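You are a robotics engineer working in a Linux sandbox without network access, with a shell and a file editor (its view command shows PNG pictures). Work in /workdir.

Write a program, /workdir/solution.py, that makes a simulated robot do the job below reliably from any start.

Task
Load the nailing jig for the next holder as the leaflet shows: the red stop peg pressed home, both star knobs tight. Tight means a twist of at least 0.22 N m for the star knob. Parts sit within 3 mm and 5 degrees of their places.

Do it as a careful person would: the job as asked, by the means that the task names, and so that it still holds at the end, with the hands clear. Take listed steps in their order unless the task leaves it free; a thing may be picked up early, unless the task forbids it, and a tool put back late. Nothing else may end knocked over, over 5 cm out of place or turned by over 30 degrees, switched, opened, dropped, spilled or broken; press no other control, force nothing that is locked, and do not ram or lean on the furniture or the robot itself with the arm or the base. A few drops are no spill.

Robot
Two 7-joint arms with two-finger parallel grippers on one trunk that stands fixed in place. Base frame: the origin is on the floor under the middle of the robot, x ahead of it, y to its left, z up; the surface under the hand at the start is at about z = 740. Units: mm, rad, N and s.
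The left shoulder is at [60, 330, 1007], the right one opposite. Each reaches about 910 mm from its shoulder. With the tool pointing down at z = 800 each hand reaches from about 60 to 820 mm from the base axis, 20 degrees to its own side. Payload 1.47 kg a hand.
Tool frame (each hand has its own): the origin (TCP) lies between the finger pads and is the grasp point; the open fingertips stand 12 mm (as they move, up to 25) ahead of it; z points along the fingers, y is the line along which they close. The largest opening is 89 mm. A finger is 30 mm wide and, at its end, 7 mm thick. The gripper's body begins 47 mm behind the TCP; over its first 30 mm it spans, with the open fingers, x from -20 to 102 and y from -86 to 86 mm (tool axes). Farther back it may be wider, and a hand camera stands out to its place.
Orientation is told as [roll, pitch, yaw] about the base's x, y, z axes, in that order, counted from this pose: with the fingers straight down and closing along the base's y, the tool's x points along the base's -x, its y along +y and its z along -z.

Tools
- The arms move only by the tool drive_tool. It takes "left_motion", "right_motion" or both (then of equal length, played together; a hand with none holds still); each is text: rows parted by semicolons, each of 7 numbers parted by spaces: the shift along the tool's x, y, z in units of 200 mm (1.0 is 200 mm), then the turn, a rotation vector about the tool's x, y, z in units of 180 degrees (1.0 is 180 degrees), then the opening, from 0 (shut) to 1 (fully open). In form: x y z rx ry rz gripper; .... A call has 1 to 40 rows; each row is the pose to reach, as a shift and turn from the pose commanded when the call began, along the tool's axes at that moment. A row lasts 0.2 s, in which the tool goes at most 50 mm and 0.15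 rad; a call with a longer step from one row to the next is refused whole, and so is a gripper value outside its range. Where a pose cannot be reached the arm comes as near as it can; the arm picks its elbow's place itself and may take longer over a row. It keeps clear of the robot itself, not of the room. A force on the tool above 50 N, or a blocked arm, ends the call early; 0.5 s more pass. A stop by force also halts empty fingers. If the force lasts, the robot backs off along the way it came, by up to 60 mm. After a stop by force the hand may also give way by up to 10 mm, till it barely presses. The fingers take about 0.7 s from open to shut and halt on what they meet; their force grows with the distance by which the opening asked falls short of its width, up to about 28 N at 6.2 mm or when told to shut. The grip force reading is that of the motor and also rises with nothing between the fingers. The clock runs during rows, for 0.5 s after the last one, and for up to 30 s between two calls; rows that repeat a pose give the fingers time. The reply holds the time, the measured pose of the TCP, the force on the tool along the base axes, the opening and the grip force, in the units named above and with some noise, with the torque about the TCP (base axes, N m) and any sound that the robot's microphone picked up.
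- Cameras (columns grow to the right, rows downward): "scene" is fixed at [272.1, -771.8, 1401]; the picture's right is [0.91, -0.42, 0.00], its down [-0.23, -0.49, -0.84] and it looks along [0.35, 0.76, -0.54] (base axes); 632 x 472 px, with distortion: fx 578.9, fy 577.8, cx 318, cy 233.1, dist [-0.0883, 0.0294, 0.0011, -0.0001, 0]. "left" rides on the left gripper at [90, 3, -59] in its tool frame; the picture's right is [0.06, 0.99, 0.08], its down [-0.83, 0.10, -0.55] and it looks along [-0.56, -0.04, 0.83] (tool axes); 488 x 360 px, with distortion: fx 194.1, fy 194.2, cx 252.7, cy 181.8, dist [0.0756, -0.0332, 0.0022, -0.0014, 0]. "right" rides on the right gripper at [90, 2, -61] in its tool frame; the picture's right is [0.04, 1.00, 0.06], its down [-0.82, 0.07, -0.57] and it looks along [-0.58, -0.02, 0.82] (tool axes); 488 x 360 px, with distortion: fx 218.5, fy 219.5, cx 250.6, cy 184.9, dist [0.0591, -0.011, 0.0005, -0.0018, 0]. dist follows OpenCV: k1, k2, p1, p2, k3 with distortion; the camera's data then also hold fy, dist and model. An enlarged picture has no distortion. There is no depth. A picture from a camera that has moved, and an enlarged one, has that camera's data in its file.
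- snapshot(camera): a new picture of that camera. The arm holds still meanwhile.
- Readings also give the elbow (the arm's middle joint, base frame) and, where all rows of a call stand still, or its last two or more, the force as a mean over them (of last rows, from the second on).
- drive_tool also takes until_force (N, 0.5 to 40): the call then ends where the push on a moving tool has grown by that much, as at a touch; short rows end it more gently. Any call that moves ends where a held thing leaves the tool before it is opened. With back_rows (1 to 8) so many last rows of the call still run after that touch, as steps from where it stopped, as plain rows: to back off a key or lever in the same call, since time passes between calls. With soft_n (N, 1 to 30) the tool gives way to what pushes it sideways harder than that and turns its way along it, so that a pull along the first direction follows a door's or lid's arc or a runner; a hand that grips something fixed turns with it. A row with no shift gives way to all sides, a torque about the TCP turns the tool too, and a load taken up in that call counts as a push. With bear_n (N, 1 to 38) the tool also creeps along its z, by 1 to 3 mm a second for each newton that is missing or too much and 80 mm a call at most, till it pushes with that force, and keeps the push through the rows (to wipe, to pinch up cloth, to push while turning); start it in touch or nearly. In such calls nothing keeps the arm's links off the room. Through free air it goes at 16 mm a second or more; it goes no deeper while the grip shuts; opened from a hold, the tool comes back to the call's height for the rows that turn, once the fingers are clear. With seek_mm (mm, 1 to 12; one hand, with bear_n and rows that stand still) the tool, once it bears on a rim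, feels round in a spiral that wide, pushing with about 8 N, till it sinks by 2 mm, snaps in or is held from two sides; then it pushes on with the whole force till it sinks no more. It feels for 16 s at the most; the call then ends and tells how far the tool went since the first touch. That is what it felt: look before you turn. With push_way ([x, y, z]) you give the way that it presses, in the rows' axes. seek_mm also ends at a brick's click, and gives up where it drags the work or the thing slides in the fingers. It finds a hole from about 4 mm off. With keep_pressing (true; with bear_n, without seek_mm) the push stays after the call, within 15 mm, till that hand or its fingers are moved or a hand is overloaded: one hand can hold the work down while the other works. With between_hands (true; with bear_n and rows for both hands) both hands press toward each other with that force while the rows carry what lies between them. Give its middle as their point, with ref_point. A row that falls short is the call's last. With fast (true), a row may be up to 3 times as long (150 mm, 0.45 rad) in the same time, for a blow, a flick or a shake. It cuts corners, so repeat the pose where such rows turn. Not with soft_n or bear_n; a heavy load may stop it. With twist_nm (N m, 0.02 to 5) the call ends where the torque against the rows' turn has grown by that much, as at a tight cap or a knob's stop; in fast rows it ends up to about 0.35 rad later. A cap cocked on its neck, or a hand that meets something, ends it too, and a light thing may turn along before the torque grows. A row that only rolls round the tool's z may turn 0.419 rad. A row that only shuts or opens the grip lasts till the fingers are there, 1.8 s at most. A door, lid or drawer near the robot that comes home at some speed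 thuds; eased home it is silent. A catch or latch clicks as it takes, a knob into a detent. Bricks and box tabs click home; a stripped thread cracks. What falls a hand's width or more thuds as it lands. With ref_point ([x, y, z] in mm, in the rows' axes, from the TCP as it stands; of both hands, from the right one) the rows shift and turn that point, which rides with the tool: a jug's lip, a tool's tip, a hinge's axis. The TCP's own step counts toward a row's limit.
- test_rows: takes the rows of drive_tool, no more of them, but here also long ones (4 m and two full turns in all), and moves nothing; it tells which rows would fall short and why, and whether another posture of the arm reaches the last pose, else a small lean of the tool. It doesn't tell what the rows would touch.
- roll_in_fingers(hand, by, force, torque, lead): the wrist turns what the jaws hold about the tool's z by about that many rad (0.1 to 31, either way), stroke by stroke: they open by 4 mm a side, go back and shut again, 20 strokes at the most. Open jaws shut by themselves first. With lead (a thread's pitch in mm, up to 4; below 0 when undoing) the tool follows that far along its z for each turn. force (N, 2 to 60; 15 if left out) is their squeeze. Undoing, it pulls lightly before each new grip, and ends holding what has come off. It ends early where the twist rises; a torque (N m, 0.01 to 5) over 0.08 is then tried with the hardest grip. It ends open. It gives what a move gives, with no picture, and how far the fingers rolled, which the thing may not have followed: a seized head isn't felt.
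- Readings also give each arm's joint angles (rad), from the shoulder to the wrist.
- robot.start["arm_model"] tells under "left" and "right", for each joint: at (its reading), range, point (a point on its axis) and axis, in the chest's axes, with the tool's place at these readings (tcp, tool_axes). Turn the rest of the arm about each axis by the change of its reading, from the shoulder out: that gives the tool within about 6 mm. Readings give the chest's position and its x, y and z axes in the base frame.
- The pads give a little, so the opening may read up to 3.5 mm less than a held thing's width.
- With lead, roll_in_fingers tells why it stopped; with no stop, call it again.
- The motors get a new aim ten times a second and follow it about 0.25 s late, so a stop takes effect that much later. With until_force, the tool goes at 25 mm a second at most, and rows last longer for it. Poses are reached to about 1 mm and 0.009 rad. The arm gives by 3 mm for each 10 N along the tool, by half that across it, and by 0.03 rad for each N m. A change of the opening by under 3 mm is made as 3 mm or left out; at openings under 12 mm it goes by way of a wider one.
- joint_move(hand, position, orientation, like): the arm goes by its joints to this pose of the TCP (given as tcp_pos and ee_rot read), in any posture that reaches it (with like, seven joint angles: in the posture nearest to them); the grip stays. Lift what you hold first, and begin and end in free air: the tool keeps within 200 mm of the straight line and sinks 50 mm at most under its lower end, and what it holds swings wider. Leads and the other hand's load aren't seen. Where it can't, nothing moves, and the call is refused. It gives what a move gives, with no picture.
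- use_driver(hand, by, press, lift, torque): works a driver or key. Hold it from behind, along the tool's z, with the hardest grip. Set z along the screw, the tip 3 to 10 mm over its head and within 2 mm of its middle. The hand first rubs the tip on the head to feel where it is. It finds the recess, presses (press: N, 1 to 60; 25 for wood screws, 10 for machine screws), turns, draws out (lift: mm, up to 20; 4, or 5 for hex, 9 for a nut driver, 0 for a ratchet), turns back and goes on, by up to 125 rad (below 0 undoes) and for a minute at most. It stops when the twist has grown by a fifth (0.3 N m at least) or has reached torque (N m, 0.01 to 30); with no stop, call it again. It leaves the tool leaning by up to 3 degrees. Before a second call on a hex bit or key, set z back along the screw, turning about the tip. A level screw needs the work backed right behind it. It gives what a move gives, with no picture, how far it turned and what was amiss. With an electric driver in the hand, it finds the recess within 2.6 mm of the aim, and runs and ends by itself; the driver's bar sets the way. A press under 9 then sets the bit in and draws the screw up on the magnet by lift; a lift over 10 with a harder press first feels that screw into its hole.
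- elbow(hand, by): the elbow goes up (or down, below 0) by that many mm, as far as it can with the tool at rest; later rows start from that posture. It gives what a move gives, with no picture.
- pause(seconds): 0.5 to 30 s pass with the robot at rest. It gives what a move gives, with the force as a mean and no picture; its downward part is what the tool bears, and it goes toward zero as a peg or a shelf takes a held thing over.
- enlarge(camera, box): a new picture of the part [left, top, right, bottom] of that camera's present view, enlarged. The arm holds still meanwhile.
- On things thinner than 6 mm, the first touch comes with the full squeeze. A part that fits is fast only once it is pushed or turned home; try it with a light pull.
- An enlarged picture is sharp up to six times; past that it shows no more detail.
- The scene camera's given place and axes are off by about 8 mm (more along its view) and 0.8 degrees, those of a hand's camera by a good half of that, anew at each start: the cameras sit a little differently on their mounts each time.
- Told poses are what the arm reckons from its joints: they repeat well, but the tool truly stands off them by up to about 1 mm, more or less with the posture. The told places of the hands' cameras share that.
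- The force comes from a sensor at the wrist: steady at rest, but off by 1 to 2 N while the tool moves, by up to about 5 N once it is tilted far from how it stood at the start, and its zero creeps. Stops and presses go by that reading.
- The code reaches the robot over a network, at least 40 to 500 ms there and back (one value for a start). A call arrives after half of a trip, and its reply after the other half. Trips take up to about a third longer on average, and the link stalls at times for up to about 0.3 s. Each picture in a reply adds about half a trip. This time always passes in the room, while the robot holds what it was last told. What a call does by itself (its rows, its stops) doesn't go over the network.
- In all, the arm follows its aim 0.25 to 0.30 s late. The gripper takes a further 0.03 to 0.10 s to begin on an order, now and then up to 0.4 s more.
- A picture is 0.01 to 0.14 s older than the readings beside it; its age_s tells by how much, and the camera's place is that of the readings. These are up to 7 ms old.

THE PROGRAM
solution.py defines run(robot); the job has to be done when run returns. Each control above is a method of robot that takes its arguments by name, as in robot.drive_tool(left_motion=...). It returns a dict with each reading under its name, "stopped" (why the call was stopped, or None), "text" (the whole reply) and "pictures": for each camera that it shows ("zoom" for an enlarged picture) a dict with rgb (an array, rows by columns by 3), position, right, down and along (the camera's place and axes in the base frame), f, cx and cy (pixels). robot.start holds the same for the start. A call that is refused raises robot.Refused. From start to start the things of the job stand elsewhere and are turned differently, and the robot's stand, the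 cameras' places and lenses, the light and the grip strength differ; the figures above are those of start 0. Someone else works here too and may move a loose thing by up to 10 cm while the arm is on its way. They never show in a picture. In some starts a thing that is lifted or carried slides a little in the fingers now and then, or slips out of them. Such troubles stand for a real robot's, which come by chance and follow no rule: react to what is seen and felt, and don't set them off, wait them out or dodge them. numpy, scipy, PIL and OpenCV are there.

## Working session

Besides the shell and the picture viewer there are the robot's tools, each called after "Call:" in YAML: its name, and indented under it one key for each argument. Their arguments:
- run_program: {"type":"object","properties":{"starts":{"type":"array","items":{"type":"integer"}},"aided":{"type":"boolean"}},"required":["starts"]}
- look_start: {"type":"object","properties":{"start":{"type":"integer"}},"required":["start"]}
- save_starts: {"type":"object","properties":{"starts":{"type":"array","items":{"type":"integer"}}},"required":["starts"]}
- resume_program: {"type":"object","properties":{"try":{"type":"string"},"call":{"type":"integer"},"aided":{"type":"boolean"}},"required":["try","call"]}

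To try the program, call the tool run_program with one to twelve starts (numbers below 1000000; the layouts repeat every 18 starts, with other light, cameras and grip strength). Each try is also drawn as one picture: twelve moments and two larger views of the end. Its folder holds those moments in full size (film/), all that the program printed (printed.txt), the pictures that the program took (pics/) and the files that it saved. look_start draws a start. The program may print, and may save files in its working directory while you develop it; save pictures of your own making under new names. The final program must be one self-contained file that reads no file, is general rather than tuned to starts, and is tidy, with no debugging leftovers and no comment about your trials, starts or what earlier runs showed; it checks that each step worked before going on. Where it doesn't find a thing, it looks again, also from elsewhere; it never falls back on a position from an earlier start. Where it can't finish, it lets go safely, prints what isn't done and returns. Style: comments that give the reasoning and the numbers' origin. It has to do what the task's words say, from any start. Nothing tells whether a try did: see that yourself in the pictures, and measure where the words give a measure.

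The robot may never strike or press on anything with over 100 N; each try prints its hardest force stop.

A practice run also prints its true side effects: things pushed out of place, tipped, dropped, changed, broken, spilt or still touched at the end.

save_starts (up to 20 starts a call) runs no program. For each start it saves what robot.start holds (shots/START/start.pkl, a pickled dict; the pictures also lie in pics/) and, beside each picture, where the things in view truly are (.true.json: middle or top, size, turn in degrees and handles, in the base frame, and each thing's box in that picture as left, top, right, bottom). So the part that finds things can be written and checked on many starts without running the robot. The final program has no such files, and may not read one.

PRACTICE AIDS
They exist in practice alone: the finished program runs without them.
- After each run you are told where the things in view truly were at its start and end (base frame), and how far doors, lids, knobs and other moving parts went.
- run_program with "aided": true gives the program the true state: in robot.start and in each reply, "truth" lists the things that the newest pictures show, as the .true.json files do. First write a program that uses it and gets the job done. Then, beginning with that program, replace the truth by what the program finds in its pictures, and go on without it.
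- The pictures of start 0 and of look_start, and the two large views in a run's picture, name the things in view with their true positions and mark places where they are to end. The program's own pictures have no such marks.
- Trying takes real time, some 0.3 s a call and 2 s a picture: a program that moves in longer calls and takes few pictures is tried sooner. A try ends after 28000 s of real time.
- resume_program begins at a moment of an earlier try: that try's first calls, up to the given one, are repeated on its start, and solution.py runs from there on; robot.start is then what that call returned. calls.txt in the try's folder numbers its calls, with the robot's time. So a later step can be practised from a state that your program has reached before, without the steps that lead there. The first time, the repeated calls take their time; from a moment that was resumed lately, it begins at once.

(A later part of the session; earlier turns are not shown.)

Call:
run_program:
  starts: [94,95,96,97,98,99,100,101,102,103,104,105]

```text
start 94: the program ran to its end; ended at 1191 s after 505 calls; force stops 0; side effects: none; picture: runs/044_start94/film.png
truly, at the start (base frame, mm): side slat middle [673.0, 186.0, 771.0], turned -96.0 degrees; side slat middle [717.0, 180.0, 771.0], turned 84.0 degrees; tapered core middle [517.0, -302.0, 768.0], turned -135.0 degrees; face slat middle [628.0, 191.0, 788.0], turned 84.0 degrees; nail guide middle [709.0, -330.0, 753.0], turned -115.0 degrees; stop peg middle [532.0, 121.0, 796.0], turned 51.0 degrees; star knob middle [492.0, -40.0, 748.0], turned -114.0 degrees; star knob middle [514.0, -137.0, 748.0], turned -91.0 degrees; peg block middle [532.0, 121.0, 750.0], turned -124.0 degrees;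 slat stand middle [673.0, 185.0, 751.0], turned -96.0 degrees
truly, at the end (base frame, mm): side slat middle [685.0, 196.0, 767.0], turned -95.0 degrees; side slat middle [713.0, -71.0, 798.0], turned -101.0 degrees; tapered core middle [676.0, -67.0, 786.0], turned -97.0 degrees; face slat middle [629.0, 191.0, 788.0], turned 84.0 degrees; nail guide middle [709.0, -330.0, 753.0], turned -115.0 degrees; stop peg middle [532.0, 121.0, 796.0], turned 51.0 degrees; star knob middle [492.0, -40.0, 748.0], turned -114.0 degrees; star knob middle [514.0, -137.0, 748.0], turned -91.0 degrees; peg block middle [532.0, 121.0, 750.0], turned -124.0 degrees; slat stand middle [673.0, 185.0, 751.0], turned -96.0 degrees
steps 3 calls 505 cpu 352 | DROP side | #101 SLIP at [678. 236. 920.] | #101 Could not seat the far side slat: it has slipped out of the fingers. | #122 Could not seat the far side slat: no hand can get at it as it lies. | #157 Could not seat the far side slat: no hand can get at it as it lies. | #172 Could not seat the far side slat: no hand can get at it as it lies. | #207 Could not seat the far side slat: as it was held it could not be seated. | #266 Could not seat the near side slat: no hand can get at it as it lies. | #288 Could not seat the near side slat: no hand can get at it as it lies. | #310 Could not seat the near side slat: no hand can get at it as it lies. | #332 Could not seat the near side slat: no hand can get at it as it lies. | #354 Could not seat the near side slat: no hand can get at it as it lies. | #376 Could not seat the near side slat: no hand can get at it as it lies. | #397 Could not seat the near side slat: no hand can get at it as it lies. | #418 Could not seat the near side slat: no hand can get at it as it lies. | #439 Could not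 seat the near side slat: no hand can get at it as it lies. | #460 Could not seat the near side slat: no hand can get at it as it lies. | #481 Could not seat the near side slat: no hand can get at it as it lies. | #502 Could not seat the near side slat: no hand can get at it as it lies. | #505 Not done: seat the near side slat; seat the face slat; seat the stop peg; press the stop peg home; seat the na

start 95: the program ran to its end; ended at 953 s after 495 calls; force stops 0; side effects: none; picture: runs/044_start95/film.png
truly, at the start (base frame, mm): side slat middle [701.0, 236.0, 771.0], turned -91.0 degrees; side slat middle [614.0, 238.0, 771.0], turned -91.0 degrees; tapered core middle [582.0, -315.0, 769.0], turned -107.0 degrees; face slat middle [657.0, 236.0, 788.0], turned -91.0 degrees; nail guide middle [720.0, -287.0, 754.0], turned -79.0 degrees; stop peg middle [486.0, 107.0, 796.0], turned 165.0 degrees; star knob middle [496.0, -23.0, 749.0], turned -81.0 degrees; star knob middle [479.0, -117.0, 749.0], turned -70.0 degrees; peg block middle [486.0, 107.0, 751.0], turned -126.0 degrees; slat stand middle [657.0, 236.0, 752.0], turned -91.0 degrees
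truly, at the end (base frame, mm): side slat middle [700.0, -22.0, 807.0], turned -97.0 degrees; side slat middle [619.0, 269.0, 768.0], turned -92.0 degrees; tapered core middle [664.0, -21.0, 786.0], turned -93.0 degrees; face slat middle [656.0, 236.0, 788.0], turned -91.0 degrees; nail guide middle [720.0, -287.0, 754.0], turned -79.0 degrees; stop peg middle [486.0, 107.0, 796.0], turned 165.0 degrees; star knob middle [496.0, -23.0, 749.0], turned -81.0 degrees; star knob middle [479.0, -117.0, 749.0], turned -70.0 degrees; peg block middle [486.0, 107.0, 751.0], turned -126.0 degrees; slat stand middle [656.0, 236.0, 752.0], turned -91.0 degrees
steps 3 calls 495 cpu 237 | DROP side | #101 SLIP at [701. 243. 920.] | #101 Could not seat the far side slat: it has slipped out of the fingers. | DROP side | #197 SLIP at [614. 233. 917.] | #197 Could not seat the near side slat: it has slipped out of the fingers. | #228 Could not seat the near side slat: no hand can get at it as it lies. | #251 Could not seat the near side slat: no hand can get at it as it lies. | #275 Could not seat the near side slat: no hand can get at it as it lies. | #313 Could not seat the near side slat: no hand can get at it as it lies. | #337 Could not seat the near side slat: no hand can get at it as it lies. | #362 Could not seat the near side slat: no hand can get at it as it lies. | #386 Could not seat the near side slat: no hand can get at it as it lies. | #411 Could not seat the near side slat: no hand can get at it as it lies. | #435 Could not seat the near side slat: no hand can get at it as it lies. | #457 Could not seat the near side slat: no hand can get at it as it lies. | #492 Could not seat the near side slat: no hand can get at it as it lies. | #495 Not done: seat the near side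 slat; seat the face slat; seat the stop peg; press the stop peg home; seat the na

start 96: the program ran to its end; ended at 687 s after 353 calls; force stops 0; side effects: none; picture: runs/044_start96/film.png
truly, at the start (base frame, mm): side slat middle [635.0, 257.0, 763.0], turned -79.0 degrees; side slat middle [593.0, 248.0, 763.0], turned -79.0 degrees; tapered core middle [549.0, -179.0, 760.0], turned -98.0 degrees; face slat middle [677.0, 264.0, 780.0], turned -79.0 degrees; nail guide middle [752.0, -173.0, 746.0], turned -70.0 degrees; stop peg middle [478.0, 191.0, 787.0], turned -10.0 degrees; star knob middle [567.0, 68.0, 741.0], turned -103.0 degrees; star knob middle [538.0, -57.0, 741.0], turned -108.0 degrees; peg block middle [478.0, 191.0, 743.0], turned -43.0 degrees
truly, at the end (base frame, mm): side slat middle [709.0, 41.0, 789.0], turned -92.0 degrees; side slat middle [638.0, 39.0, 789.0], turned -83.0 degrees; tapered core middle [673.0, 40.0, 778.0], turned -88.0 degrees; face slat middle [673.0, 39.0, 824.0], turned -88.0 degrees; nail guide middle [752.0, -173.0, 746.0], turned -70.0 degrees; stop peg middle [478.0, 191.0, 787.0], turned -10.0 degrees; star knob middle [567.0, 68.0, 741.0], turned -103.0 degrees; star knob middle [538.0, -57.0, 741.0], turned -108.0 degrees; leaflet middle [935.0, 5.0, 871.0], turned -90.0 degrees; slat stand middle [635.0, 256.0, 744.0], turned -79.0 degrees; peg block middle [478.0, 191.0, 743.0], turned -43.0 degrees
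steps 5 calls 353 cpu 138 | DROP side | #102 SLIP at [593. 244. 905.] | #102 Could not seat the far side slat: it has slipped out of the fingers. | DROP side | #176 SLIP at [590. 262. 910.] | #176 Could not seat the near side slat: it has slipped out of the fingers. | DROP face | #271 SLIP at [672. 286. 933.] | #271 Could not seat the face slat: it has slipped out of the fingers.

start 97: the program ran to its end; ended at 1145 s after 587 calls; force stops 0; side effects: none; picture: runs/044_start97/film.png
truly, at the start (base frame, mm): side slat middle [566.0, 249.0, 776.0], turned -76.0 degrees; side slat middle [648.0, 267.0, 776.0], turned 104.0 degrees; tapered core middle [591.0, -217.0, 773.0], turned -92.0 degrees; face slat middle [607.0, 259.0, 792.0], turned 104.0 degrees; nail guide middle [723.0, -269.0, 759.0], turned -105.0 degrees; stop peg middle [522.0, 34.0, 799.0], turned -29.0 degrees; star knob middle [473.0, -39.0, 754.0], turned -80.0 degrees; star knob middle [497.0, -101.0, 754.0], turned -70.0 degrees; peg block middle [522.0, 34.0, 756.0], turned -64.0 degrees
truly, at the end (base frame, mm): side slat middle [580.0, 246.0, 782.0], turned -81.0 degrees; side slat middle [713.0, -16.0, 801.0], turned -96.0 degrees; tapered core middle [678.0, -15.0, 790.0], turned -92.0 degrees; face slat middle [610.0, 260.0, 792.0], turned 104.0 degrees; nail guide middle [723.0, -269.0, 759.0], turned -105.0 degrees; stop peg middle [522.0, 34.0, 799.0], turned -29.0 degrees; star knob middle [473.0, -39.0, 754.0], turned -80.0 degrees; star knob middle [497.0, -101.0, 754.0], turned -70.0 degrees; slat stand middle [607.0, 258.0, 757.0], turned -76.0 degrees; peg block middle [522.0, 34.0, 756.0], turned -64.0 degrees
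steps 3 calls 587 cpu 220 | DROP side | #101 SLIP at [564. 251. 922.] | #101 Could not seat the far side slat: it has slipped out of the fingers. | #170 Could not seat the near side slat: no hand can get at it as it lies. | #192 Could not seat the near side slat: no hand can get at it as it lies. | #214 Could not seat the near side slat: no hand can get at it as it lies. | #236 Could not seat the near side slat: no hand can get at it as it lies. | #258 Could not seat the near side slat: no hand can get at it as it lies. | #331 Could not seat the near side slat: no hand can get at it as it lies. | #402 Could not seat the near side slat: no hand can get at it as it lies. | #435 Could not seat the near side slat: no hand can get at it as it lies. | #456 Could not seat the near side slat: no hand can get at it as it lies. | #478 Could not seat the near side slat: no hand can get at it as it lies. | #513 Could not seat the near side slat: no hand can get at it as it lies. | #584 Could not seat the near side slat: no hand can get at it as it lies. | #587 Not done: seat the near side slat; seat the face slat; seat the stop peg; press the stop peg home; seat the na

start 98: the program ran to its end; ended at 707 s after 356 calls; force stops 0; side effects: none; picture: runs/044_start98/film.png
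truly, at the start (base frame, mm): side slat middle [634.0, 249.0, 778.0], turned -86.0 degrees; side slat middle [592.0, 246.0, 778.0], turned -86.0 degrees; tapered core middle [541.0, -237.0, 775.0], turned -113.0 degrees; face slat middle [677.0, 250.0, 795.0], turned -86.0 degrees; nail guide middle [682.0, -240.0, 761.0], turned -73.0 degrees; stop peg middle [468.0, 134.0, 802.0], turned 147.0 degrees; star knob middle [503.0, -5.0, 756.0], turned -52.0 degrees; star knob middle [547.0, -31.0, 756.0], turned -86.0 degrees; peg block middle [468.0, 134.0, 758.0], turned -126.0 degrees
truly, at the end (base frame, mm): side slat middle [688.0, 6.0, 804.0], turned -95.0 degrees; side slat middle [617.0, 7.0, 812.0], turned -85.0 degrees; tapered core middle [652.0, 6.0, 792.0], turned -90.0 degrees; face slat middle [653.0, 5.0, 838.0], turned -90.0 degrees; nail guide middle [682.0, -240.0, 761.0], turned -73.0 degrees; stop peg middle [468.0, 134.0, 802.0], turned 147.0 degrees; star knob middle [503.0, -5.0, 756.0], turned -52.0 degrees; star knob middle [547.0, -31.0, 756.0], turned -86.0 degrees; peg block middle [468.0, 134.0, 758.0], turned -126.0 degrees; leaflet middle [916.0, -108.0, 889.0], turned -80.0 degrees; slat stand middle [631.0, 248.0, 759.0], turned -86.0 degrees
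steps 5 calls 356 cpu 144 | DROP side | #101 SLIP at [592. 238. 917.] | #101 Could not seat the far side slat: it has slipped out of the fingers. | DROP side | #175 SLIP at [589. 239. 930.] | #175 Could not seat the near side slat: it has slipped out of the fingers. | DROP face | #276 SLIP at [671. 294. 952.] | #276 Could not seat the face slat: it has slipped out of the fingers.

start 99: the program ran to its end; ended at 2650 s after 1528 calls; force stops 0; side effects: none; picture: runs/044_start99/film.png
truly, at the start (base frame, mm): side slat middle [653.0, 180.0, 776.0], turned -112.0 degrees; side slat middle [696.0, 161.0, 776.0], turned 68.0 degrees; tapered core middle [508.0, -288.0, 774.0], turned -95.0 degrees; face slat middle [611.0, 198.0, 795.0], turned 68.0 degrees; nail guide middle [657.0, -292.0, 758.0], turned -90.0 degrees; stop peg middle [511.0, 14.0, 803.0], turned 178.0 degrees; star knob middle [453.0, -52.0, 753.0], turned -105.0 degrees; star knob middle [422.0, -152.0, 753.0], turned -77.0 degrees; peg block middle [511.0, 14.0, 755.0], turned -107.0 degrees; slat stand middle [653.0, 179.0, 756.0], turned -112.0 degrees
truly, at the end (base frame, mm): side slat middle [662.0, 175.0, 772.0], turned -115.0 degrees; side slat middle [685.0, -63.0, 814.0], turned -101.0 degrees; tapered core middle [647.0, -60.0, 792.0], turned -96.0 degrees; face slat middle [608.0, 201.0, 795.0], turned 67.0 degrees; nail guide middle [657.0, -292.0, 758.0], turned -90.0 degrees; stop peg middle [511.0, 14.0, 803.0], turned 178.0 degrees; star knob middle [453.0, -52.0, 753.0], turned -105.0 degrees; star knob middle [422.0, -152.0, 753.0], turned -77.0 degrees; slat stand middle [650.0, 182.0, 756.0], turned -113.0 degrees; peg block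 middle [511.0, 14.0, 755.0], turned -107.0 degrees
steps 3 calls 1528 cpu 499 | DROP side | #101 SLIP at [654. 184. 921.] | #101 Could not seat the far side slat: it has slipped out of the fingers. | #586 Could not seat the far side slat: it is not to be found. | #1094 Could not seat the far side slat: it is not to be found. | #1190 Could not seat the far side slat: no hand can get at it as it lies. | #1283 Could not seat the near side slat: no hand can get at it as it lies. | #1305 Could not seat the near side slat: no hand can get at it as it lies. | #1327 Could not seat the near side slat: no hand can get at it as it lies. | #1349 Could not seat the near side slat: no hand can get at it as it lies. | #1371 Could not seat the near side slat: no hand can get at it as it lies. | #1393 Could not seat the near side slat: no hand can get at it as it lies. | #1415 Could not seat the near side slat: no hand can get at it as it lies. | #1437 Could not seat the near side slat: no hand can get at it as it lies. | #1459 Could not seat the near side slat: no hand can get at it as it lies. | #1481 Could not seat the near side slat: no hand can get at it as it lies. | #1503 Could not seat the near side slat: no hand can get at it as it lies. | #1525 Could not seat the near side slat: no hand can get at it as it lies. | #1528 Not done: seat the near side slat; seat the face slat; seat the stop peg; press the stop peg home; seat the na

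start 100: the program ran to its end; ended at 1157 s after 756 calls; force stops 0; side effects: none; picture: runs/044_start100/film.png
truly, at the start (base frame, mm): side slat middle [610.0, 314.0, 772.0], turned -70.0 degrees; side slat middle [570.0, 299.0, 772.0], turned -70.0 degrees; tapered core middle [570.0, -253.0, 770.0], turned -66.0 degrees; face slat middle [650.0, 327.0, 789.0], turned -70.0 degrees; nail guide middle [756.0, -203.0, 756.0], turned -91.0 degrees; stop peg middle [486.0, 87.0, 797.0], turned 111.0 degrees; star knob middle [483.0, -18.0, 750.0], turned -104.0 degrees; star knob middle [548.0, -29.0, 750.0], turned -52.0 degrees; peg block middle [486.0, 87.0, 753.0], turned -60.0 degrees; slat stand middle [610.0, 313.0, 754.0], turned -70.0 degrees
truly, at the end (base frame, mm): side slat middle [689.0, 33.0, 798.0], turned -93.0 degrees; side slat middle [617.0, 32.0, 807.0], turned -83.0 degrees; tapered core middle [653.0, 32.0, 787.0], turned -88.0 degrees; face slat middle [653.0, 32.0, 833.0], turned -88.0 degrees; nail guide middle [756.0, -203.0, 756.0], turned -91.0 degrees; stop peg middle [486.0, 87.0, 797.0], turned 111.0 degrees; star knob middle [483.0, -18.0, 750.0], turned -104.0 degrees; star knob middle [548.0, -29.0, 750.0], turned -52.0 degrees; peg block middle [486.0, 87.0, 753.0], turned -60.0 degrees; leaflet middle [893.0, 112.0, 874.0], turned -90.0 degrees; slat stand middle [614.0, 314.0, 754.0], turned -70.0 degrees
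steps 5 calls 756 cpu 284 | DROP side | #101 SLIP at [572. 292. 914.] | #101 Could not seat the far side slat: it has slipped out of the fingers. | #122 Could not seat the far side slat: no hand can get at it as it lies. | #139 Could not seat the far side slat: no hand can get at it as it lies. | #220 Could not seat the far side slat: no hand can get at it as it lies. | #236 Could not seat the far side slat: no hand can get at it as it lies. | DROP side | #570 SLIP at [594. 283. 900.] | #570 Could not seat the near side slat: it has slipped out of the fingers. | DROP face | #672 SLIP at [639. 369. 948.] | #672 Could not seat the face slat: it has slipped out of the fingers.

start 101: the program ran to its end; ended at 672 s after 401 calls; force stops 0; side effects: pressed on window with the arm or base; picture: runs/044_start101/film.png
truly, at the start (base frame, mm): side slat middle [596.0, 242.0, 767.0], turned 62.0 degrees; side slat middle [522.0, 283.0, 767.0], turned -118.0 degrees; tapered core middle [529.0, -230.0, 764.0], turned -102.0 degrees; face slat middle [559.0, 263.0, 783.0], turned 62.0 degrees; nail guide middle [707.0, -275.0, 750.0], turned -79.0 degrees; stop peg middle [460.0, 16.0, 790.0], turned 80.0 degrees; star knob middle [481.0, -39.0, 745.0], turned -71.0 degrees; star knob middle [449.0, -111.0, 745.0], turned -84.0 degrees; peg block middle [460.0, 16.0, 747.0], turned -84.0 degrees; slat stand middle [559.0, 263.0, 748.0], turned -118.0 degrees
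truly, at the end (base frame, mm): side slat middle [695.0, -14.0, 792.0], turned -96.0 degrees; side slat middle [625.0, -12.0, 801.0], turned -87.0 degrees; tapered core middle [660.0, -13.0, 781.0], turned -91.0 degrees; face slat middle [659.0, -14.0, 826.0], turned -92.0 degrees; nail guide middle [707.0, -275.0, 750.0], turned -79.0 degrees; stop peg middle [460.0, 16.0, 790.0], turned 80.0 degrees; star knob middle [481.0, -39.0, 745.0], turned -71.0 degrees; star knob middle [449.0, -111.0, 745.0], turned -84.0 degrees; peg block middle [460.0, 16.0, 747.0], turned -84.0 degrees; leaflet middle [933.0, -23.0, 872.0], turned -86.0 degrees; slat stand middle [559.0, 263.0, 748.0], turned -118.0 degrees
steps 5 calls 401 cpu 156 | DROP side | #101 SLIP at [522. 281. 913.] | #101 Could not seat the far side slat: it has slipped out of the fingers. | DROP side | #188 SLIP at [518. 275. 919.] | #188 Could not seat the near side slat: it has slipped out of the fingers. | DROP face | #313 SLIP at [539. 226. 944.] | #313 Could not seat the face slat: it has slipped out of the fingers. | #352 LEANT | #352 Could not seat the face slat: the fingers met something. | #354 LEANT | #355 LEANT | #356 LEANT | #357 LEANT | #358 LEANT | #359 LEANT

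start 102: the program ran to its end; ended at 643 s after 377 calls; force stops 0; side effects: none; picture: runs/044_start102/film.png
truly, at the start (base frame, mm): side slat middle [609.0, 243.0, 765.0], turned -81.0 degrees; side slat middle [651.0, 249.0, 765.0], turned -81.0 degrees; tapered core middle [550.0, -304.0, 762.0], turned -54.0 degrees; face slat middle [566.0, 235.0, 782.0], turned -81.0 degrees; nail guide middle [708.0, -322.0, 748.0], turned -97.0 degrees; stop peg middle [477.0, 54.0, 789.0], turned -121.0 degrees; star knob middle [577.0, -185.0, 743.0], turned -121.0 degrees; star knob middle [480.0, -125.0, 743.0], turned -86.0 degrees; peg block middle [477.0, 54.0, 745.0], turned -89.0 degrees; slat stand middle [609.0, 242.0, 746.0], turned -81.0 degrees
truly, at the end (base frame, mm): side slat middle [688.0, -43.0, 791.0], turned -99.0 degrees; side slat middle [616.0, -37.0, 791.0], turned -89.0 degrees; tapered core middle [652.0, -40.0, 780.0], turned -94.0 degrees; face slat middle [651.0, -40.0, 826.0], turned -94.0 degrees; nail guide middle [708.0, -322.0, 748.0], turned -97.0 degrees; stop peg middle [477.0, 54.0, 789.0], turned -121.0 degrees; star knob middle [577.0, -185.0, 743.0], turned -121.0 degrees; star knob middle [480.0, -125.0, 743.0], turned -86.0 degrees; peg block middle [477.0, 54.0, 745.0], turned -89.0 degrees; leaflet middle [922.0, 10.0, 866.0], turned -107.0 degrees; slat stand middle [608.0, 242.0, 746.0], turned -81.0 degrees
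steps 5 calls 377 cpu 149 | DROP side | #101 SLIP at [650. 250. 907.] | #101 Could not seat the far side slat: it has slipped out of the fingers. | DROP side | #205 SLIP at [651. 249. 917.] | #205 Could not seat the near side slat: it has slipped out of the fingers. | DROP face | #317 SLIP at [558. 279. 941.] | #317 Could not seat the face slat: it has slipped out of the fingers.

start 103: the program ran to its end; ended at 887 s after 438 calls; force stops 0; side effects: none; picture: runs/044_start103/film.png
truly, at the start (base frame, mm): side slat middle [644.0, 223.0, 777.0], turned -68.0 degrees; side slat middle [688.0, 240.0, 777.0], turned 112.0 degrees; tapered core middle [469.0, -276.0, 774.0], turned -111.0 degrees; face slat middle [602.0, 206.0, 795.0], turned 112.0 degrees; nail guide middle [671.0, -345.0, 759.0], turned -98.0 degrees; stop peg middle [508.0, 59.0, 803.0], turned -37.0 degrees; star knob middle [502.0, -56.0, 753.0], turned -105.0 degrees; star knob middle [467.0, -168.0, 753.0], turned -108.0 degrees; peg block middle [508.0, 59.0, 756.0], turned -96.0 degrees; slat stand middle [645.0, 223.0, 757.0], turned -68.0 degrees
truly, at the end (base frame, mm): side slat middle [702.0, -72.0, 814.0], turned -101.0 degrees; side slat middle [625.0, -63.0, 814.0], turned -92.0 degrees; tapered core middle [663.0, -69.0, 793.0], turned -97.0 degrees; face slat middle [663.0, -69.0, 842.0], turned -96.0 degrees; nail guide middle [671.0, -345.0, 759.0], turned -98.0 degrees; stop peg middle [508.0, 59.0, 803.0], turned -37.0 degrees; star knob middle [502.0, -56.0, 753.0], turned -105.0 degrees; star knob middle [467.0, -168.0, 753.0], turned -108.0 degrees; leaflet middle [894.0, -57.0, 870.0], turned -89.0 degrees; peg block middle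 [508.0, 59.0, 756.0], turned -96.0 degrees; slat stand middle [642.0, 222.0, 757.0], turned -68.0 degrees
steps 5 calls 438 cpu 307 | DROP side | #101 SLIP at [628. 266. 926.] | #101 Could not seat the far side slat: it has slipped out of the fingers. | #150 Could not seat the far side slat: the other hand does not see it. | DROP side | #252 SLIP at [686. 244. 921.] | #252 Could not seat the near side slat: it has slipped out of the fingers. | DROP face | #355 SLIP at [615. 164. 956.] | #355 Could not seat the face slat: it has slipped out of the fingers.

start 104: the program ran to its end; ended at 860 s after 439 calls; force stops 0; side effects: none; picture: runs/044_start104/film.png
truly, at the start (base frame, mm): side slat middle [657.0, 327.0, 779.0], turned 92.0 degrees; side slat middle [570.0, 326.0, 779.0], turned -88.0 degrees; tapered core middle [597.0, -176.0, 777.0], turned -82.0 degrees; face slat middle [613.0, 327.0, 796.0], turned 92.0 degrees; nail guide middle [760.0, -233.0, 762.0], turned -116.0 degrees; stop peg middle [532.0, 145.0, 804.0], turned -40.0 degrees; star knob middle [517.0, -16.0, 757.0], turned -78.0 degrees; star knob middle [484.0, -111.0, 757.0], turned -98.0 degrees; peg block middle [532.0, 145.0, 760.0], turned -43.0 degrees; slat stand middle [613.0, 327.0, 761.0], turned -88.0 degrees
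truly, at the end (base frame, mm): side slat middle [639.0, 51.0, 806.0], turned -81.0 degrees; side slat middle [710.0, 56.0, 806.0], turned -91.0 degrees; tapered core middle [675.0, 53.0, 794.0], turned -86.0 degrees; face slat middle [675.0, 53.0, 841.0], turned -86.0 degrees; nail guide middle [760.0, -233.0, 762.0], turned -116.0 degrees; stop peg middle [532.0, 145.0, 804.0], turned -40.0 degrees; star knob middle [517.0, -16.0, 757.0], turned -78.0 degrees; star knob middle [484.0, -111.0, 757.0], turned -98.0 degrees; peg block middle [532.0, 145.0, 760.0], turned -43.0 degrees; leaflet middle [934.0, 162.0, 885.0], turned -89.0 degrees; slat stand middle [612.0, 327.0, 761.0], turned -89.0 degrees
steps 5 calls 439 cpu 174 | DROP side | #102 SLIP at [656. 332. 922.] | #102 Could not seat the far side slat: it has slipped out of the fingers. | #165 Could not seat the near side slat: no hand can get at it as it lies. | #187 Could not seat the near side slat: no hand can get at it as it lies. | #208 Could not seat the near side slat: no hand can get at it as it lies. | DROP side | #238 SLIP at [723. 352. 884.] | #238 Could not seat the near side slat: it has slipped out of the fingers. | DROP face | #341 SLIP at [613. 282. 956.] | #341 Could not seat the face slat: it has slipped out of the fingers.

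start 105: the program ran to its end; ended at 1067 s after 529 calls; force stops 0; side effects: none; picture: runs/044_start105/film.png
truly, at the start (base frame, mm): side slat middle [682.0, 247.0, 778.0], turned -111.0 degrees; side slat middle [604.0, 278.0, 778.0], turned -111.0 degrees; tapered core middle [526.0, -290.0, 776.0], turned -93.0 degrees; face slat middle [642.0, 261.0, 795.0], turned -111.0 degrees; nail guide middle [703.0, -281.0, 762.0], turned -59.0 degrees; stop peg middle [482.0, 89.0, 802.0], turned 84.0 degrees; star knob middle [500.0, -30.0, 757.0], turned -133.0 degrees; star knob middle [483.0, -99.0, 757.0], turned -98.0 degrees; peg block middle [482.0, 89.0, 759.0], turned -103.0 degrees; slat stand middle [642.0, 262.0, 760.0], turned -111.0 degrees
truly, at the end (base frame, mm): side slat middle [676.0, 245.0, 775.0], turned -113.0 degrees; side slat middle [707.0, -33.0, 804.0], turned -97.0 degrees; tapered core middle [672.0, -32.0, 793.0], turned -93.0 degrees; face slat middle [643.0, 261.0, 795.0], turned -111.0 degrees; nail guide middle [703.0, -281.0, 762.0], turned -59.0 degrees; stop peg middle [482.0, 89.0, 802.0], turned 84.0 degrees; star knob middle [500.0, -30.0, 757.0], turned -133.0 degrees; star knob middle [483.0, -99.0, 757.0], turned -98.0 degrees; peg block middle [482.0, 89.0, 759.0], turned -103.0 degrees; slat stand middle [643.0, 262.0, 760.0], turned -111.0 degrees
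steps 3 calls 529 cpu 245 | #99 SLIP at [682. 250. 930.] | #99 Could not seat the far side slat: it has slipped out of the fingers. | #173 Could not seat the near side slat: no hand can get at it as it lies. | #195 Could not seat the near side slat: no hand can get at it as it lies. | #218 Could not seat the near side slat: no hand can get at it as it lies. | #269 Could not seat the near side slat: it is no longer where it was. | #288 Could not seat the near side slat: it is no longer where it was. | #391 Could not seat the near side slat: no hand can get at it as it lies. | #414 Could not seat the near side slat: no hand can get at it as it lies. | #437 Could not seat the near side slat: no hand can get at it as it lies. | #459 Could not seat the near side slat: no hand can get at it as it lies. | #481 Could not seat the near side slat: no hand can get at it as it lies. | #504 Could not seat the near side slat: no hand can get at it as it lies. | #526 Could not seat the near side slat: no hand can get at it as it lies. | #529 Not done: seat the near side slat; seat the face slat; seat the stop peg; press the stop peg home; seat the na
```

```bash
cd /workdir/dev; ls; wc -l src/*; cat mk.sh; cat lg.sh; ls /workdir/runs | tail -15
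```

```text
a.png
b.png
cal_test.py
calib.py
ck50.pkl
dbg.py
e.py
e1.py
e2.py
e3.py
e4.py
e5.py
ed.py
evset.py
geo.py
ident.py
idfing.py
idfing2.py
idjig.py
idjig2.py
idparts.py
idslat.py
jig0.pkl
jig1.pkl
jig2.pkl
js.py
js2.py
keep0.pkl
keep1.pkl
kin.py
lf.py
lf2.py
lf3.py
lg.sh
lib0.py
mk.sh
mkset.py
mont.py
ms.py
off.py
ph.py
ph0.png
ph0_0.png
ph0_1.png
ph1.png
ph1_0.png
ph1_1.png
ph2.png
ph2.py
ph3.png
ph_0.txt
ph_1.txt
plan_test.py
rp.py
set0.pkl
set1.pkl
sheet.py
sheet0.png
sheet1.png
sheet2.png
src
src_v1
src_v2
src_v3
src_v4
src_v5
src_v6
src_v7
src_v8
src_v9
st.py
t.py
t2.py
t3.py
t_block.py
t_knob.py
t_knob2.py
t_knob3.py
t_scour.py
tj.py
tj2.py
top.py
util.py
x_drop.py
x_drop2.py
x_flip.py
x_torque.py
   205 src/p1_geo.py
   173 src/p2_shapes.py
   398 src/p3_vision.py
   200 src/p4_arm.py
   328 src/p5_plan.py
   329 src/p6_bench.py
   431 src/p7_job.py
  2064 total
#!/bin/bash
# mk.sh [python dict for the dev wrapper | final]
cd /workdir/dev
if [ "$1" = final ]; then cat src/p*.py > ../solution.py
else (cat src/p*.py; echo; echo "CFG = dict($1)"; cat dbg.py) > ../solution.py; fi
python -m py_compile ../solution.py && wc -l ../solution.py
#!/bin/bash
# lg.sh run from to : compact log between call numbers
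awk -v a=$2 -v b=$3 '{ if (match($0,/#[0-9]+/)) n=substr($0,RSTART+1,RLENGTH-1)+0; if (n>=a && n<=b && $0 !~ /SUMMARY/) print }' /workdir/runs/$1*/log.txt | grep -v "^  fit.*${4:-.}" | sed -E 's/drive<//; s/<(load|attempt|<lambda>|_dattempt)//g; s/ov\/[^ ]*//; s/ +/ /g; s/\[ /[/g; s/ \]/]/g; s/\{.until_force.: ([0-9.]+)\}/uf\1/; s/stopped in row ([0-9]+) \((left|right) hand\):/r\1/; s/ M \[[^]]*\]//; s/ gf [0-9.-]+//' | cut -c1-${W:-210}
043_start91
043_start92
043_start93
044_start100
044_start101
044_start102
044_start103
044_start104
044_start105
044_start94
044_start95
044_start96
044_start97
044_start98
044_start99
```

```bash
cd /workdir/dev; cat src/p1_geo.py src/p2_shapes.py
```

```text
from collections import namedtuple
from functools import lru_cache, partial
from itertools import chain, islice, product
from operator import itemgetter

import cv2
import numpy as np
from scipy.spatial import cKDTree
from scipy.spatial.transform import Rotation

# --------------------------------------------------------------------------
# Poses: 4 x 4 matrices, mm and degrees
# --------------------------------------------------------------------------
EX, EY, EZ = np.eye(3)
FIRST = itemgetter(0)                      # options are tuples that begin with their cost or score


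def shift(x=0.0, y=0.0, z=0.0):
    T = np.eye(4)
    T[:3, 3] = x, y, z
    return T


def turn(axis, degrees):
    T = np.eye(4)
    T[:3, :3] = cv2.Rodrigues(np.radians(degrees) * np.asarray(axis, float))[0]
    return T


def frame(x, y, z, origin):
    T = np.eye(4)
    T[:3] = np.array([x, y, z, origin]).T
    return T


def inv(T):
    return frame(*T[:3, :3], -T[:3, :3].T @ T[:3, 3])


def apply(T, points):
    return np.asarray(points, float) @ T[:3, :3].T + T[:3, 3]


def scaled(pose, scale):
    return frame(*pose[:3, :3].T, pose[:3, 3] * scale)


def raised(pose, height):
    return shift(0, 0, height) @ pose


def unit(v):
    return v / np.maximum(np.linalg.norm(v, axis=-1, keepdims=True), 1e-12)


def step_of(six):
    """The pose of a shift (mm) and a rotation vector (rad)."""
    return shift(*six[:3]) @ turn(six[3:6], np.degrees(1.0))


def six_of(T):
    return np.r_[T[:3, 3], Rotation.from_matrix(T[:3, :3]).as_rotvec()]


def spread(mm, degrees):
    """How uncertain a pose is, along and about its own axes."""
    return np.r_[np.ones(3) * mm, np.radians(np.ones(3) * degrees)]


def differ(a, b, mm, degrees):
    return bool(np.any(np.abs(six_of(inv(a) @ b)) > spread(mm, degrees)))


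def yaw_of(T):
    return np.degrees(np.arctan2(T[1, 0], T[0, 0]))


def wrap(degrees):
    return (degrees + 180.0) % 360.0 - 180.0


def angle(a, b):
    return np.degrees(np.arccos(np.clip(unit(a) @ unit(b), -1.0, 1.0)))


def levelled(pose, upward=EZ):
    """The pose tipped until its z is plumb; the side that now faces upward comes on top."""
    up = np.copysign(1.0, pose[:3, 2] @ upward) * pose[:3, 2]
    return pose @ turn(unit(np.cross(up, EZ)) @ pose[:3, :3], angle(up, EZ))


# --------------------------------------------------------------------------
# Shapes: the edges that a camera may see, and the faces that may hide them
# --------------------------------------------------------------------------
class Shape:
    def __init__(self):
        self.edges = []       # start, end and the normals of the two faces that meet there
        self.smooth = []      # the edges of a rounded surface show only as its outline
        self.faces = []       # triangles
        self.rivals = []      # moves after which it looks nearly the same, and misleads a fit
        self.cache = {}

    def loft(self, rings, place=np.eye(4), smooth=(), round_rings=(), caps=True):
        """A solid through rings of equally many points, each anticlockwise seen from the next.

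        smooth is True or lists the corners that are rounded off; round_rings does so for rings.
        """
        rings = apply(place, rings)
        count = rings.shape[1]
        after = np.roll(rings, -1, axis=1)
        sides = unit(np.cross(after[1:] - rings[:-1], rings[1:] - after[:-1]))
        ends = unit(np.cross(rings, after).sum(1))
        normals = np.concatenate([[np.tile(-ends[0], (count, 1))], sides,
                                  [np.tile(ends[-1], (count, 1))]])
        for k in range(len(rings)):
            self.edges += list(np.stack([rings[k], after[k], normals[k], normals[k + 1]], 1))
            self.smooth += [k in round_rings] * count
        for k in range(len(rings) - 1):
            self.edges += list(np.stack([rings[k], rings[k + 1], sides[k],
                                         np.roll(sides[k], 1, axis=0)], 1))
            self.smooth += [smooth is True or i in smooth for i in range(count)]
        # A third of a round thing's facets is enough to tell what it hides.
        rings = rings[:, ::3] if smooth is True else rings
        after = np.roll(rings, -1, axis=1)
        for k in range(len(rings) - 1):
            self.faces += list(np.stack([rings[k], after[k], after[k + 1]], 1))
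            self.faces += list(np.stack([rings[k], after[k + 1], rings[k + 1]], 1))
        if caps:
            for a, b in ((after[0], rings[0]), (rings[-1], after[-1])):
                self.faces += list(np.stack([np.tile(a.mean(0), (len(a), 1)), a, b], 1))
        return self

    def prism(self, outline, low, high, place=np.eye(4), **style):
        return self.loft([level(outline, low), level(outline, high)], place, **style)

    def lathe(self, profile, place=np.eye(4), **style):
        """A turned solid from (radius, height) pairs."""
        return self.loft([level(circle(r), z) for r, z in profile], place, smooth=True, **style)

    def mark(self, outline, place):
        """An outline on a flat face: the mouth of a hole, the head of a screw."""
        ring = apply(place, level(outline, 0.0))
        normal = np.tile(place[:3, 2], (len(ring), 1))
        self.edges += list(np.stack([ring, np.roll(ring, -1, axis=0), normal, normal], 1))
        self.smooth += [False] * len(ring)
        return self

    def samples(self, spacing):
        """Points along the edges, evenly spaced, each with its edge's direction and faces."""
        if spacing not in self.cache:
            edges = np.array(self.edges)
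            span = edges[:, 1] - edges[:, 0]
            length = np.linalg.norm(span, axis=1)
            ends = np.cumsum(length)
            at = np.arange(spacing / 2, ends[-1], spacing)
            index = np.searchsorted(ends, at)
            share = 1 - (ends[index] - at) / length[index]
            self.cache[spacing] = dict(
                point=edges[index, 0] + share[:, None] * span[index], along=unit(span[index]),
                normals=edges[index, 2:], smooth=np.array(self.smooth)[index])
        return self.cache[spacing]

    def surface(self, spacing):
        """Points about spacing apart, all over the faces and along the edges."""
        if ("surface", spacing) not in self.cache:
            origin, a, b = self.triangles().transpose(1, 0, 2)
            a, b = a - origin, b - origin
            areas = np.cumsum(np.linalg.norm(np.cross(a, b), axis=1)) / (2 * spacing ** 2)
            count = np.arange(int(areas[-1]))
            face = np.searchsorted(areas, count + 0.5)
            u, v = np.outer([0.754878, 0.569840], count) % 1     # the R2 sequence spreads evenly
            u, v = np.where(u + v > 1, [1 - u, 1 - v], [u, v])[..., None]
            edges = self.samples(spacing)
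            self.cache["surface", spacing] = np.r_[origin[face] + u * a[face] + v * b[face],
                                                   edges["point"][~edges["smooth"]]]
        return self.cache["surface", spacing]

    def corners(self):
        """Those of the box around the shape."""
        ends = np.array(self.edges)[:, 0]
        return np.stack(np.meshgrid(*np.c_[ends.min(0), ends.max(0)]), -1).reshape(-1, 3)

    def triangles(self):
        if "faces" not in self.cache:
            self.cache["faces"] = np.array(self.faces)
        return self.cache["faces"]


def level(outline, z):
    return np.c_[np.asarray(outline, float), np.full(len(outline), z)]


def circle(radius, count=36):
    a = np.arange(count) * 2 * np.pi / count
    return radius * np.c_[np.cos(a), np.sin(a)]


def oblong(x, y):
    return np.array([(-x, -y), (x, -y), (x, y), (-x, y)], float)


def mirrored(half):
    """The outline whose half at y < 0 is given, in the order of rising x."""
    half = np.asarray(half, float)
    return np.r_[half, half[::-1] * (1, -1)]


# --------------------------------------------------------------------------
# The things. Sizes are measured from enlarged pictures; all things share one scale, which is
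# found anew on the jig. Tapered parts have x toward the narrow end, and z up.
# --------------------------------------------------------------------------
UPRIGHT = frame(EX, EZ, -EY, [0, 0, 0])    # stands an outline up in the x-z plane
ACROSS = frame(EY, EZ, EX, [0, 0, 0])      # stands it up in the y-z plane
TAPER = 4.72                               # of the jig, core, face slat and guide, each side
PLATE_THICK = 18.3
STUD_X, STUD_TOP = 72.6, 96.2
PEG_HOLE = (0.0, -62.8)
SLAT_THICK = 7.55
SIDE_TOP = 73.35                           # the side slats' level edge, over the plate
SIDE_TAPER, SIDE_HALF, FACE_HALF = 3.6, 27.99, 41.89
CORE_BODY, CORE_TOP, CORE_HANDLE = 40.3, 59.0, 21.6
GUIDE_THICK, GUIDE_TOP, GUIDE_HANDLE = 6.0, 28.0, 18.0
KNOB_TOP, HUB_HIGH, HUB_WIDE = 17.1, 6.0, 17.2
PEG_TOP, PEG_HEAD, PEG_TIP = 84.1, 39.4, 13.0     # from its shoulder, which rests on the hole's rim
BLOCK_TOP = 21.8
SLOT_PITCH, SLOT_FLOOR = 45.47, 8.0


def side_frame(side):
    """Along the core's flank, on the far (+1) or the near (-1) side of the jig."""
    return shift(0, side * 33.75, 0) @ turn(EZ, -side * TAPER)


def jig_shape():
    """Origin: the middle of the plate's top; y runs toward the two pins."""
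    shape = Shape().prism(oblong(125.87, 85.81), -PLATE_THICK, 0)
    for x, y in oblong(111.05, 70.71):
        shape.mark(circle(3.09), shift(x, y, 0.3))
    shape.mark(circle(6.09), shift(*PEG_HOLE, 0))
    ramp = [(-75.73, 0), (78.23, 0), (78.23, 27.21), (-75.73, 7.82)]
    stop = [(-89.15, 0), (-75.67, 0), (-75.67, 17.94), (-78.02, 23.15), (-89.15, 23.15)]
    fence = np.array([(8.62, 0), (18.56, 0), (18.56, 38.34), (10.82, 38.34), (8.62, 34.2)])
    core_stop = np.array([(61.14, 0), (66.72, 0), (66.72, 9.07), (63.0, 9.07), (61.14, 5.87)])
    for s in (-1, 1):
        shape.prism(ramp, *sorted([0, -s * 8.75]), side_frame(s) @ UPRIGHT)
        shape.prism(stop, *sorted([s * 0.77, -s * 9.41]), side_frame(s) @ UPRIGHT)
        shape.prism((fence * (s, 1))[::s], -62.9, 62.16, side_frame(s) @ ACROSS)
        shape.prism((core_stop * (s, 1))[::s], -14.17, 14.17, UPRIGHT)
        shape.lathe([(3.85, 0), (3.85, STUD_TOP - 1.9), (3.02, STUD_TOP)], shift(s * STUD_X))
    for along in (-46.58, 44.5):
        shape.lathe([(3.98, 35.3), (3.98, 83.7), (1.5, 89.0)],
                    side_frame(1) @ shift(along, 12.94), round_rings=(0, 1))
    return shape


def tapered(length, width, degrees=TAPER):
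    rise = np.tan(np.radians(degrees)) * length
    return mirrored([(-length, -width - rise), (length, -width + rise)])


def add_handle(shape, length, width, low, high, radius):
    """A bar with rounded corners and top edges."""
    def ring(inset, z):
        arc = np.radians([0, 30, 60, 90])
        return level(np.concatenate([
            corner + (radius - inset) * np.c_[np.cos(arc + a), np.sin(arc + a)]
            for corner, a in zip(oblong(length - radius, width - radius),
                                 np.radians([180, 270, 0, 90]))]), z)
    rings = [ring(0, low)] + [ring(radius * i, high - radius * d) for i, d in
                              ((0, 1), (0.134, 0.5), (0.5, 0.134), (0.95, 0))]
    return shape.loft(rings, smooth=range(16), round_rings=(1, 2, 4))


def core_shape():
    rings = [level(tapered(60.52 - inset, 33.43 - inset), z)
             for inset, z in ((1.9, 0), (0, 3.5), (0, CORE_BODY - 4.1), (2.0, CORE_BODY))]
    return add_handle(Shape().loft(rings), 40.42, CORE_HANDLE / 2, CORE_BODY, CORE_TOP, 2.4)


def guide_shape():
    shape = Shape().prism(tapered(86.75, 41.5), 0, GUIDE_THICK)
    for s in (-1, 1):
        shape.mark(circle(4.62), shift(s * STUD_X, 0, GUIDE_THICK))
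        for t in (-1, 1):
            shape.mark(circle(2.93), shift(s * 50.43, t * (37.59 - s * 4.15), GUIDE_THICK + 0.2))
    return add_handle(shape, 24.0, GUIDE_HANDLE / 2, GUIDE_THICK, GUIDE_TOP, 3.0)


def slat_shape(length, width, degrees, ears, notch_x, notch_y):
    """A tapered board with a notch in each end; origin in its middle, z through its thickness."""
    (_, wide), (_, narrow) = tapered(length, width, degrees)[:2]
    outline = mirrored([(notch_x[0], -notch_y[0]), (-length, wide + ears[0]), (-length, wide),
                        (length, narrow), (length, narrow + ears[1]), (notch_x[1], -notch_y[1])])
    shape = Shape().prism(outline, -SLAT_THICK / 2, SLAT_THICK / 2)
    # Seen edge on, only the short edges tell where a slat ends: they count threefold.
    shape.edges += shape.edges[-len(outline):] * 2
    shape.smooth += [False] * len(outline) * 2
    return shape


def knob_shape():
    """Six lobes, one of them along x."""
    def star(inset, z):
        radius = 17.28 + 1.83 * np.cos(np.arange(72) * np.pi / 6) - inset
        return level(radius[:, None] * circle(1.0, 72), z)
    rings = [star(0.88, HUB_HIGH), star(0, HUB_HIGH + 1.2), star(0, KNOB_TOP - 1.2), star(0.88, KNOB_TOP)]
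    shape = Shape().loft(rings, smooth=True, round_rings=(1, 2))
    shape.lathe([(HUB_WIDE / 2, 0), (HUB_WIDE / 2, HUB_HIGH)])
    # Black on black, the hub hardly shows; the hole tells which side is up, and counts threefold.
    for end in (shift(0, 0, KNOB_TOP), turn(EX, 180)) * 3:
        shape.mark(circle(4.28), end)
    # Turned over, it may lie on the same spot, or with its star in the same place.
    sides = [np.eye(4)] + [shift(0, 0, z) @ turn(EX, 180) for z in (KNOB_TOP, KNOB_TOP + HUB_HIGH)]
    shape.rivals = [turn(EZ, yaw) @ side for side in sides for yaw in range(0, 60, 10)][1:]
    return shape


def peg_shape():
    profile = [(9.06, 0), (9.06, 42.7), (PEG_HEAD / 2, 58.75), (PEG_HEAD / 2, 80.9), (17.3, PEG_TOP)]
    return Shape().lathe(profile, round_rings=(2,)).lathe([(6.0, -PEG_TIP), (6.0, 0)])


def rack_shape():
    shape = Shape().prism(oblong(93.1, 65.69), 0, 23.6)
    for slot in (-1, 0, 1):
        shape.mark(oblong(83.04, 4.73), shift(0, slot * SLOT_PITCH, 23.6))
    return shape


def tip_ahead(opening):
    """How far the fingertips stand ahead of the TCP: each swings on a 55 mm link."""
    return 12.0 + np.sqrt(55.0 ** 2 - (opening / 2 - 8.935) ** 2) - 42.04


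@lru_cache(maxsize=200)
def finger_shape(opening):
    """Pad, plate and rib of both fingers, in the tool frame."""
    def blade(width, end, radius):
        arc = np.radians([0, 30, 60, 90])
        corner = np.c_[width - radius * (1 - np.cos(arc)), end - radius * (1 - np.sin(arc))]
        return np.r_[[(-width, -44), (width, -44)], corner, corner[::-1] * (-1, 1)]
    shape = Shape()
    for half_turn in (0, 180):
        place = turn(EZ, half_turn) @ shift(0, -opening / 2, tip_ahead(opening)) @ UPRIGHT
        for outline, inner, outer in ((blade(14.57, -1.09, 2.7), 0, 1.97),
                                      (blade(15.89, 0, 3.6), 1.97, 6.88),
                                      (blade(7.93, -8.4, 4.75), 6.88, 10.76)):
            shape.prism(outline, inner, outer, place, smooth=range(2, 10))
    return shape


@lru_cache(maxsize=200)
def hand_shape(opening):
    """Roughly the knuckles, the palm, the wrist and the box on its back."""
    root, half = tip_ahead(opening) - 38.0, opening / 2
    shape = Shape()
    for half_turn in (0, 180):
        knuckle = [(half, root), (half + 16, root), (half + 38, root - 24), (62, -80), (0, -80)]
        shape.prism(knuckle[::-1], -18, 18, turn(EZ, half_turn) @ ACROSS)
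    shape.prism(oblong(20, 36), -76, -47).prism(oblong(40, 56), -250, -76)
    return shape.prism(oblong(11, 24), -140, -85, shift(-50))


def camera_shape(x, y, z):
    """The hand's camera with its lens at this place, and the bracket that runs to the wrist."""
    outline = [(x + 14, z + 11), (x - 15, z - 6), (40, -150), (40, -190), (x + 38, z - 25)]
    return Shape().prism(outline, -18, 18, shift(0, y, 0) @ UPRIGHT)


SHAPES = {
    "jig": jig_shape(), "core": core_shape(), "guide": guide_shape(), "knob": knob_shape(),
    "peg": peg_shape(), "rack": rack_shape(),
    "leaflet": Shape().prism(oblong(260, 0.5), 0, 330),
    "block": Shape().prism(oblong(26.25, 26.25), 0, BLOCK_TOP),
    "side": slat_shape(76.69, SIDE_HALF, SIDE_TAPER, (3.5, 3.3), (-65.8, 65.8), (17.59, 10.29)),
    "face": slat_shape(79.65, FACE_HALF, TAPER, (5.5, 5.2), (-66.56, 65.91), (27.0, 16.2)),
}
KINDS = {shape: kind for kind, shape in SHAPES.items()}
```

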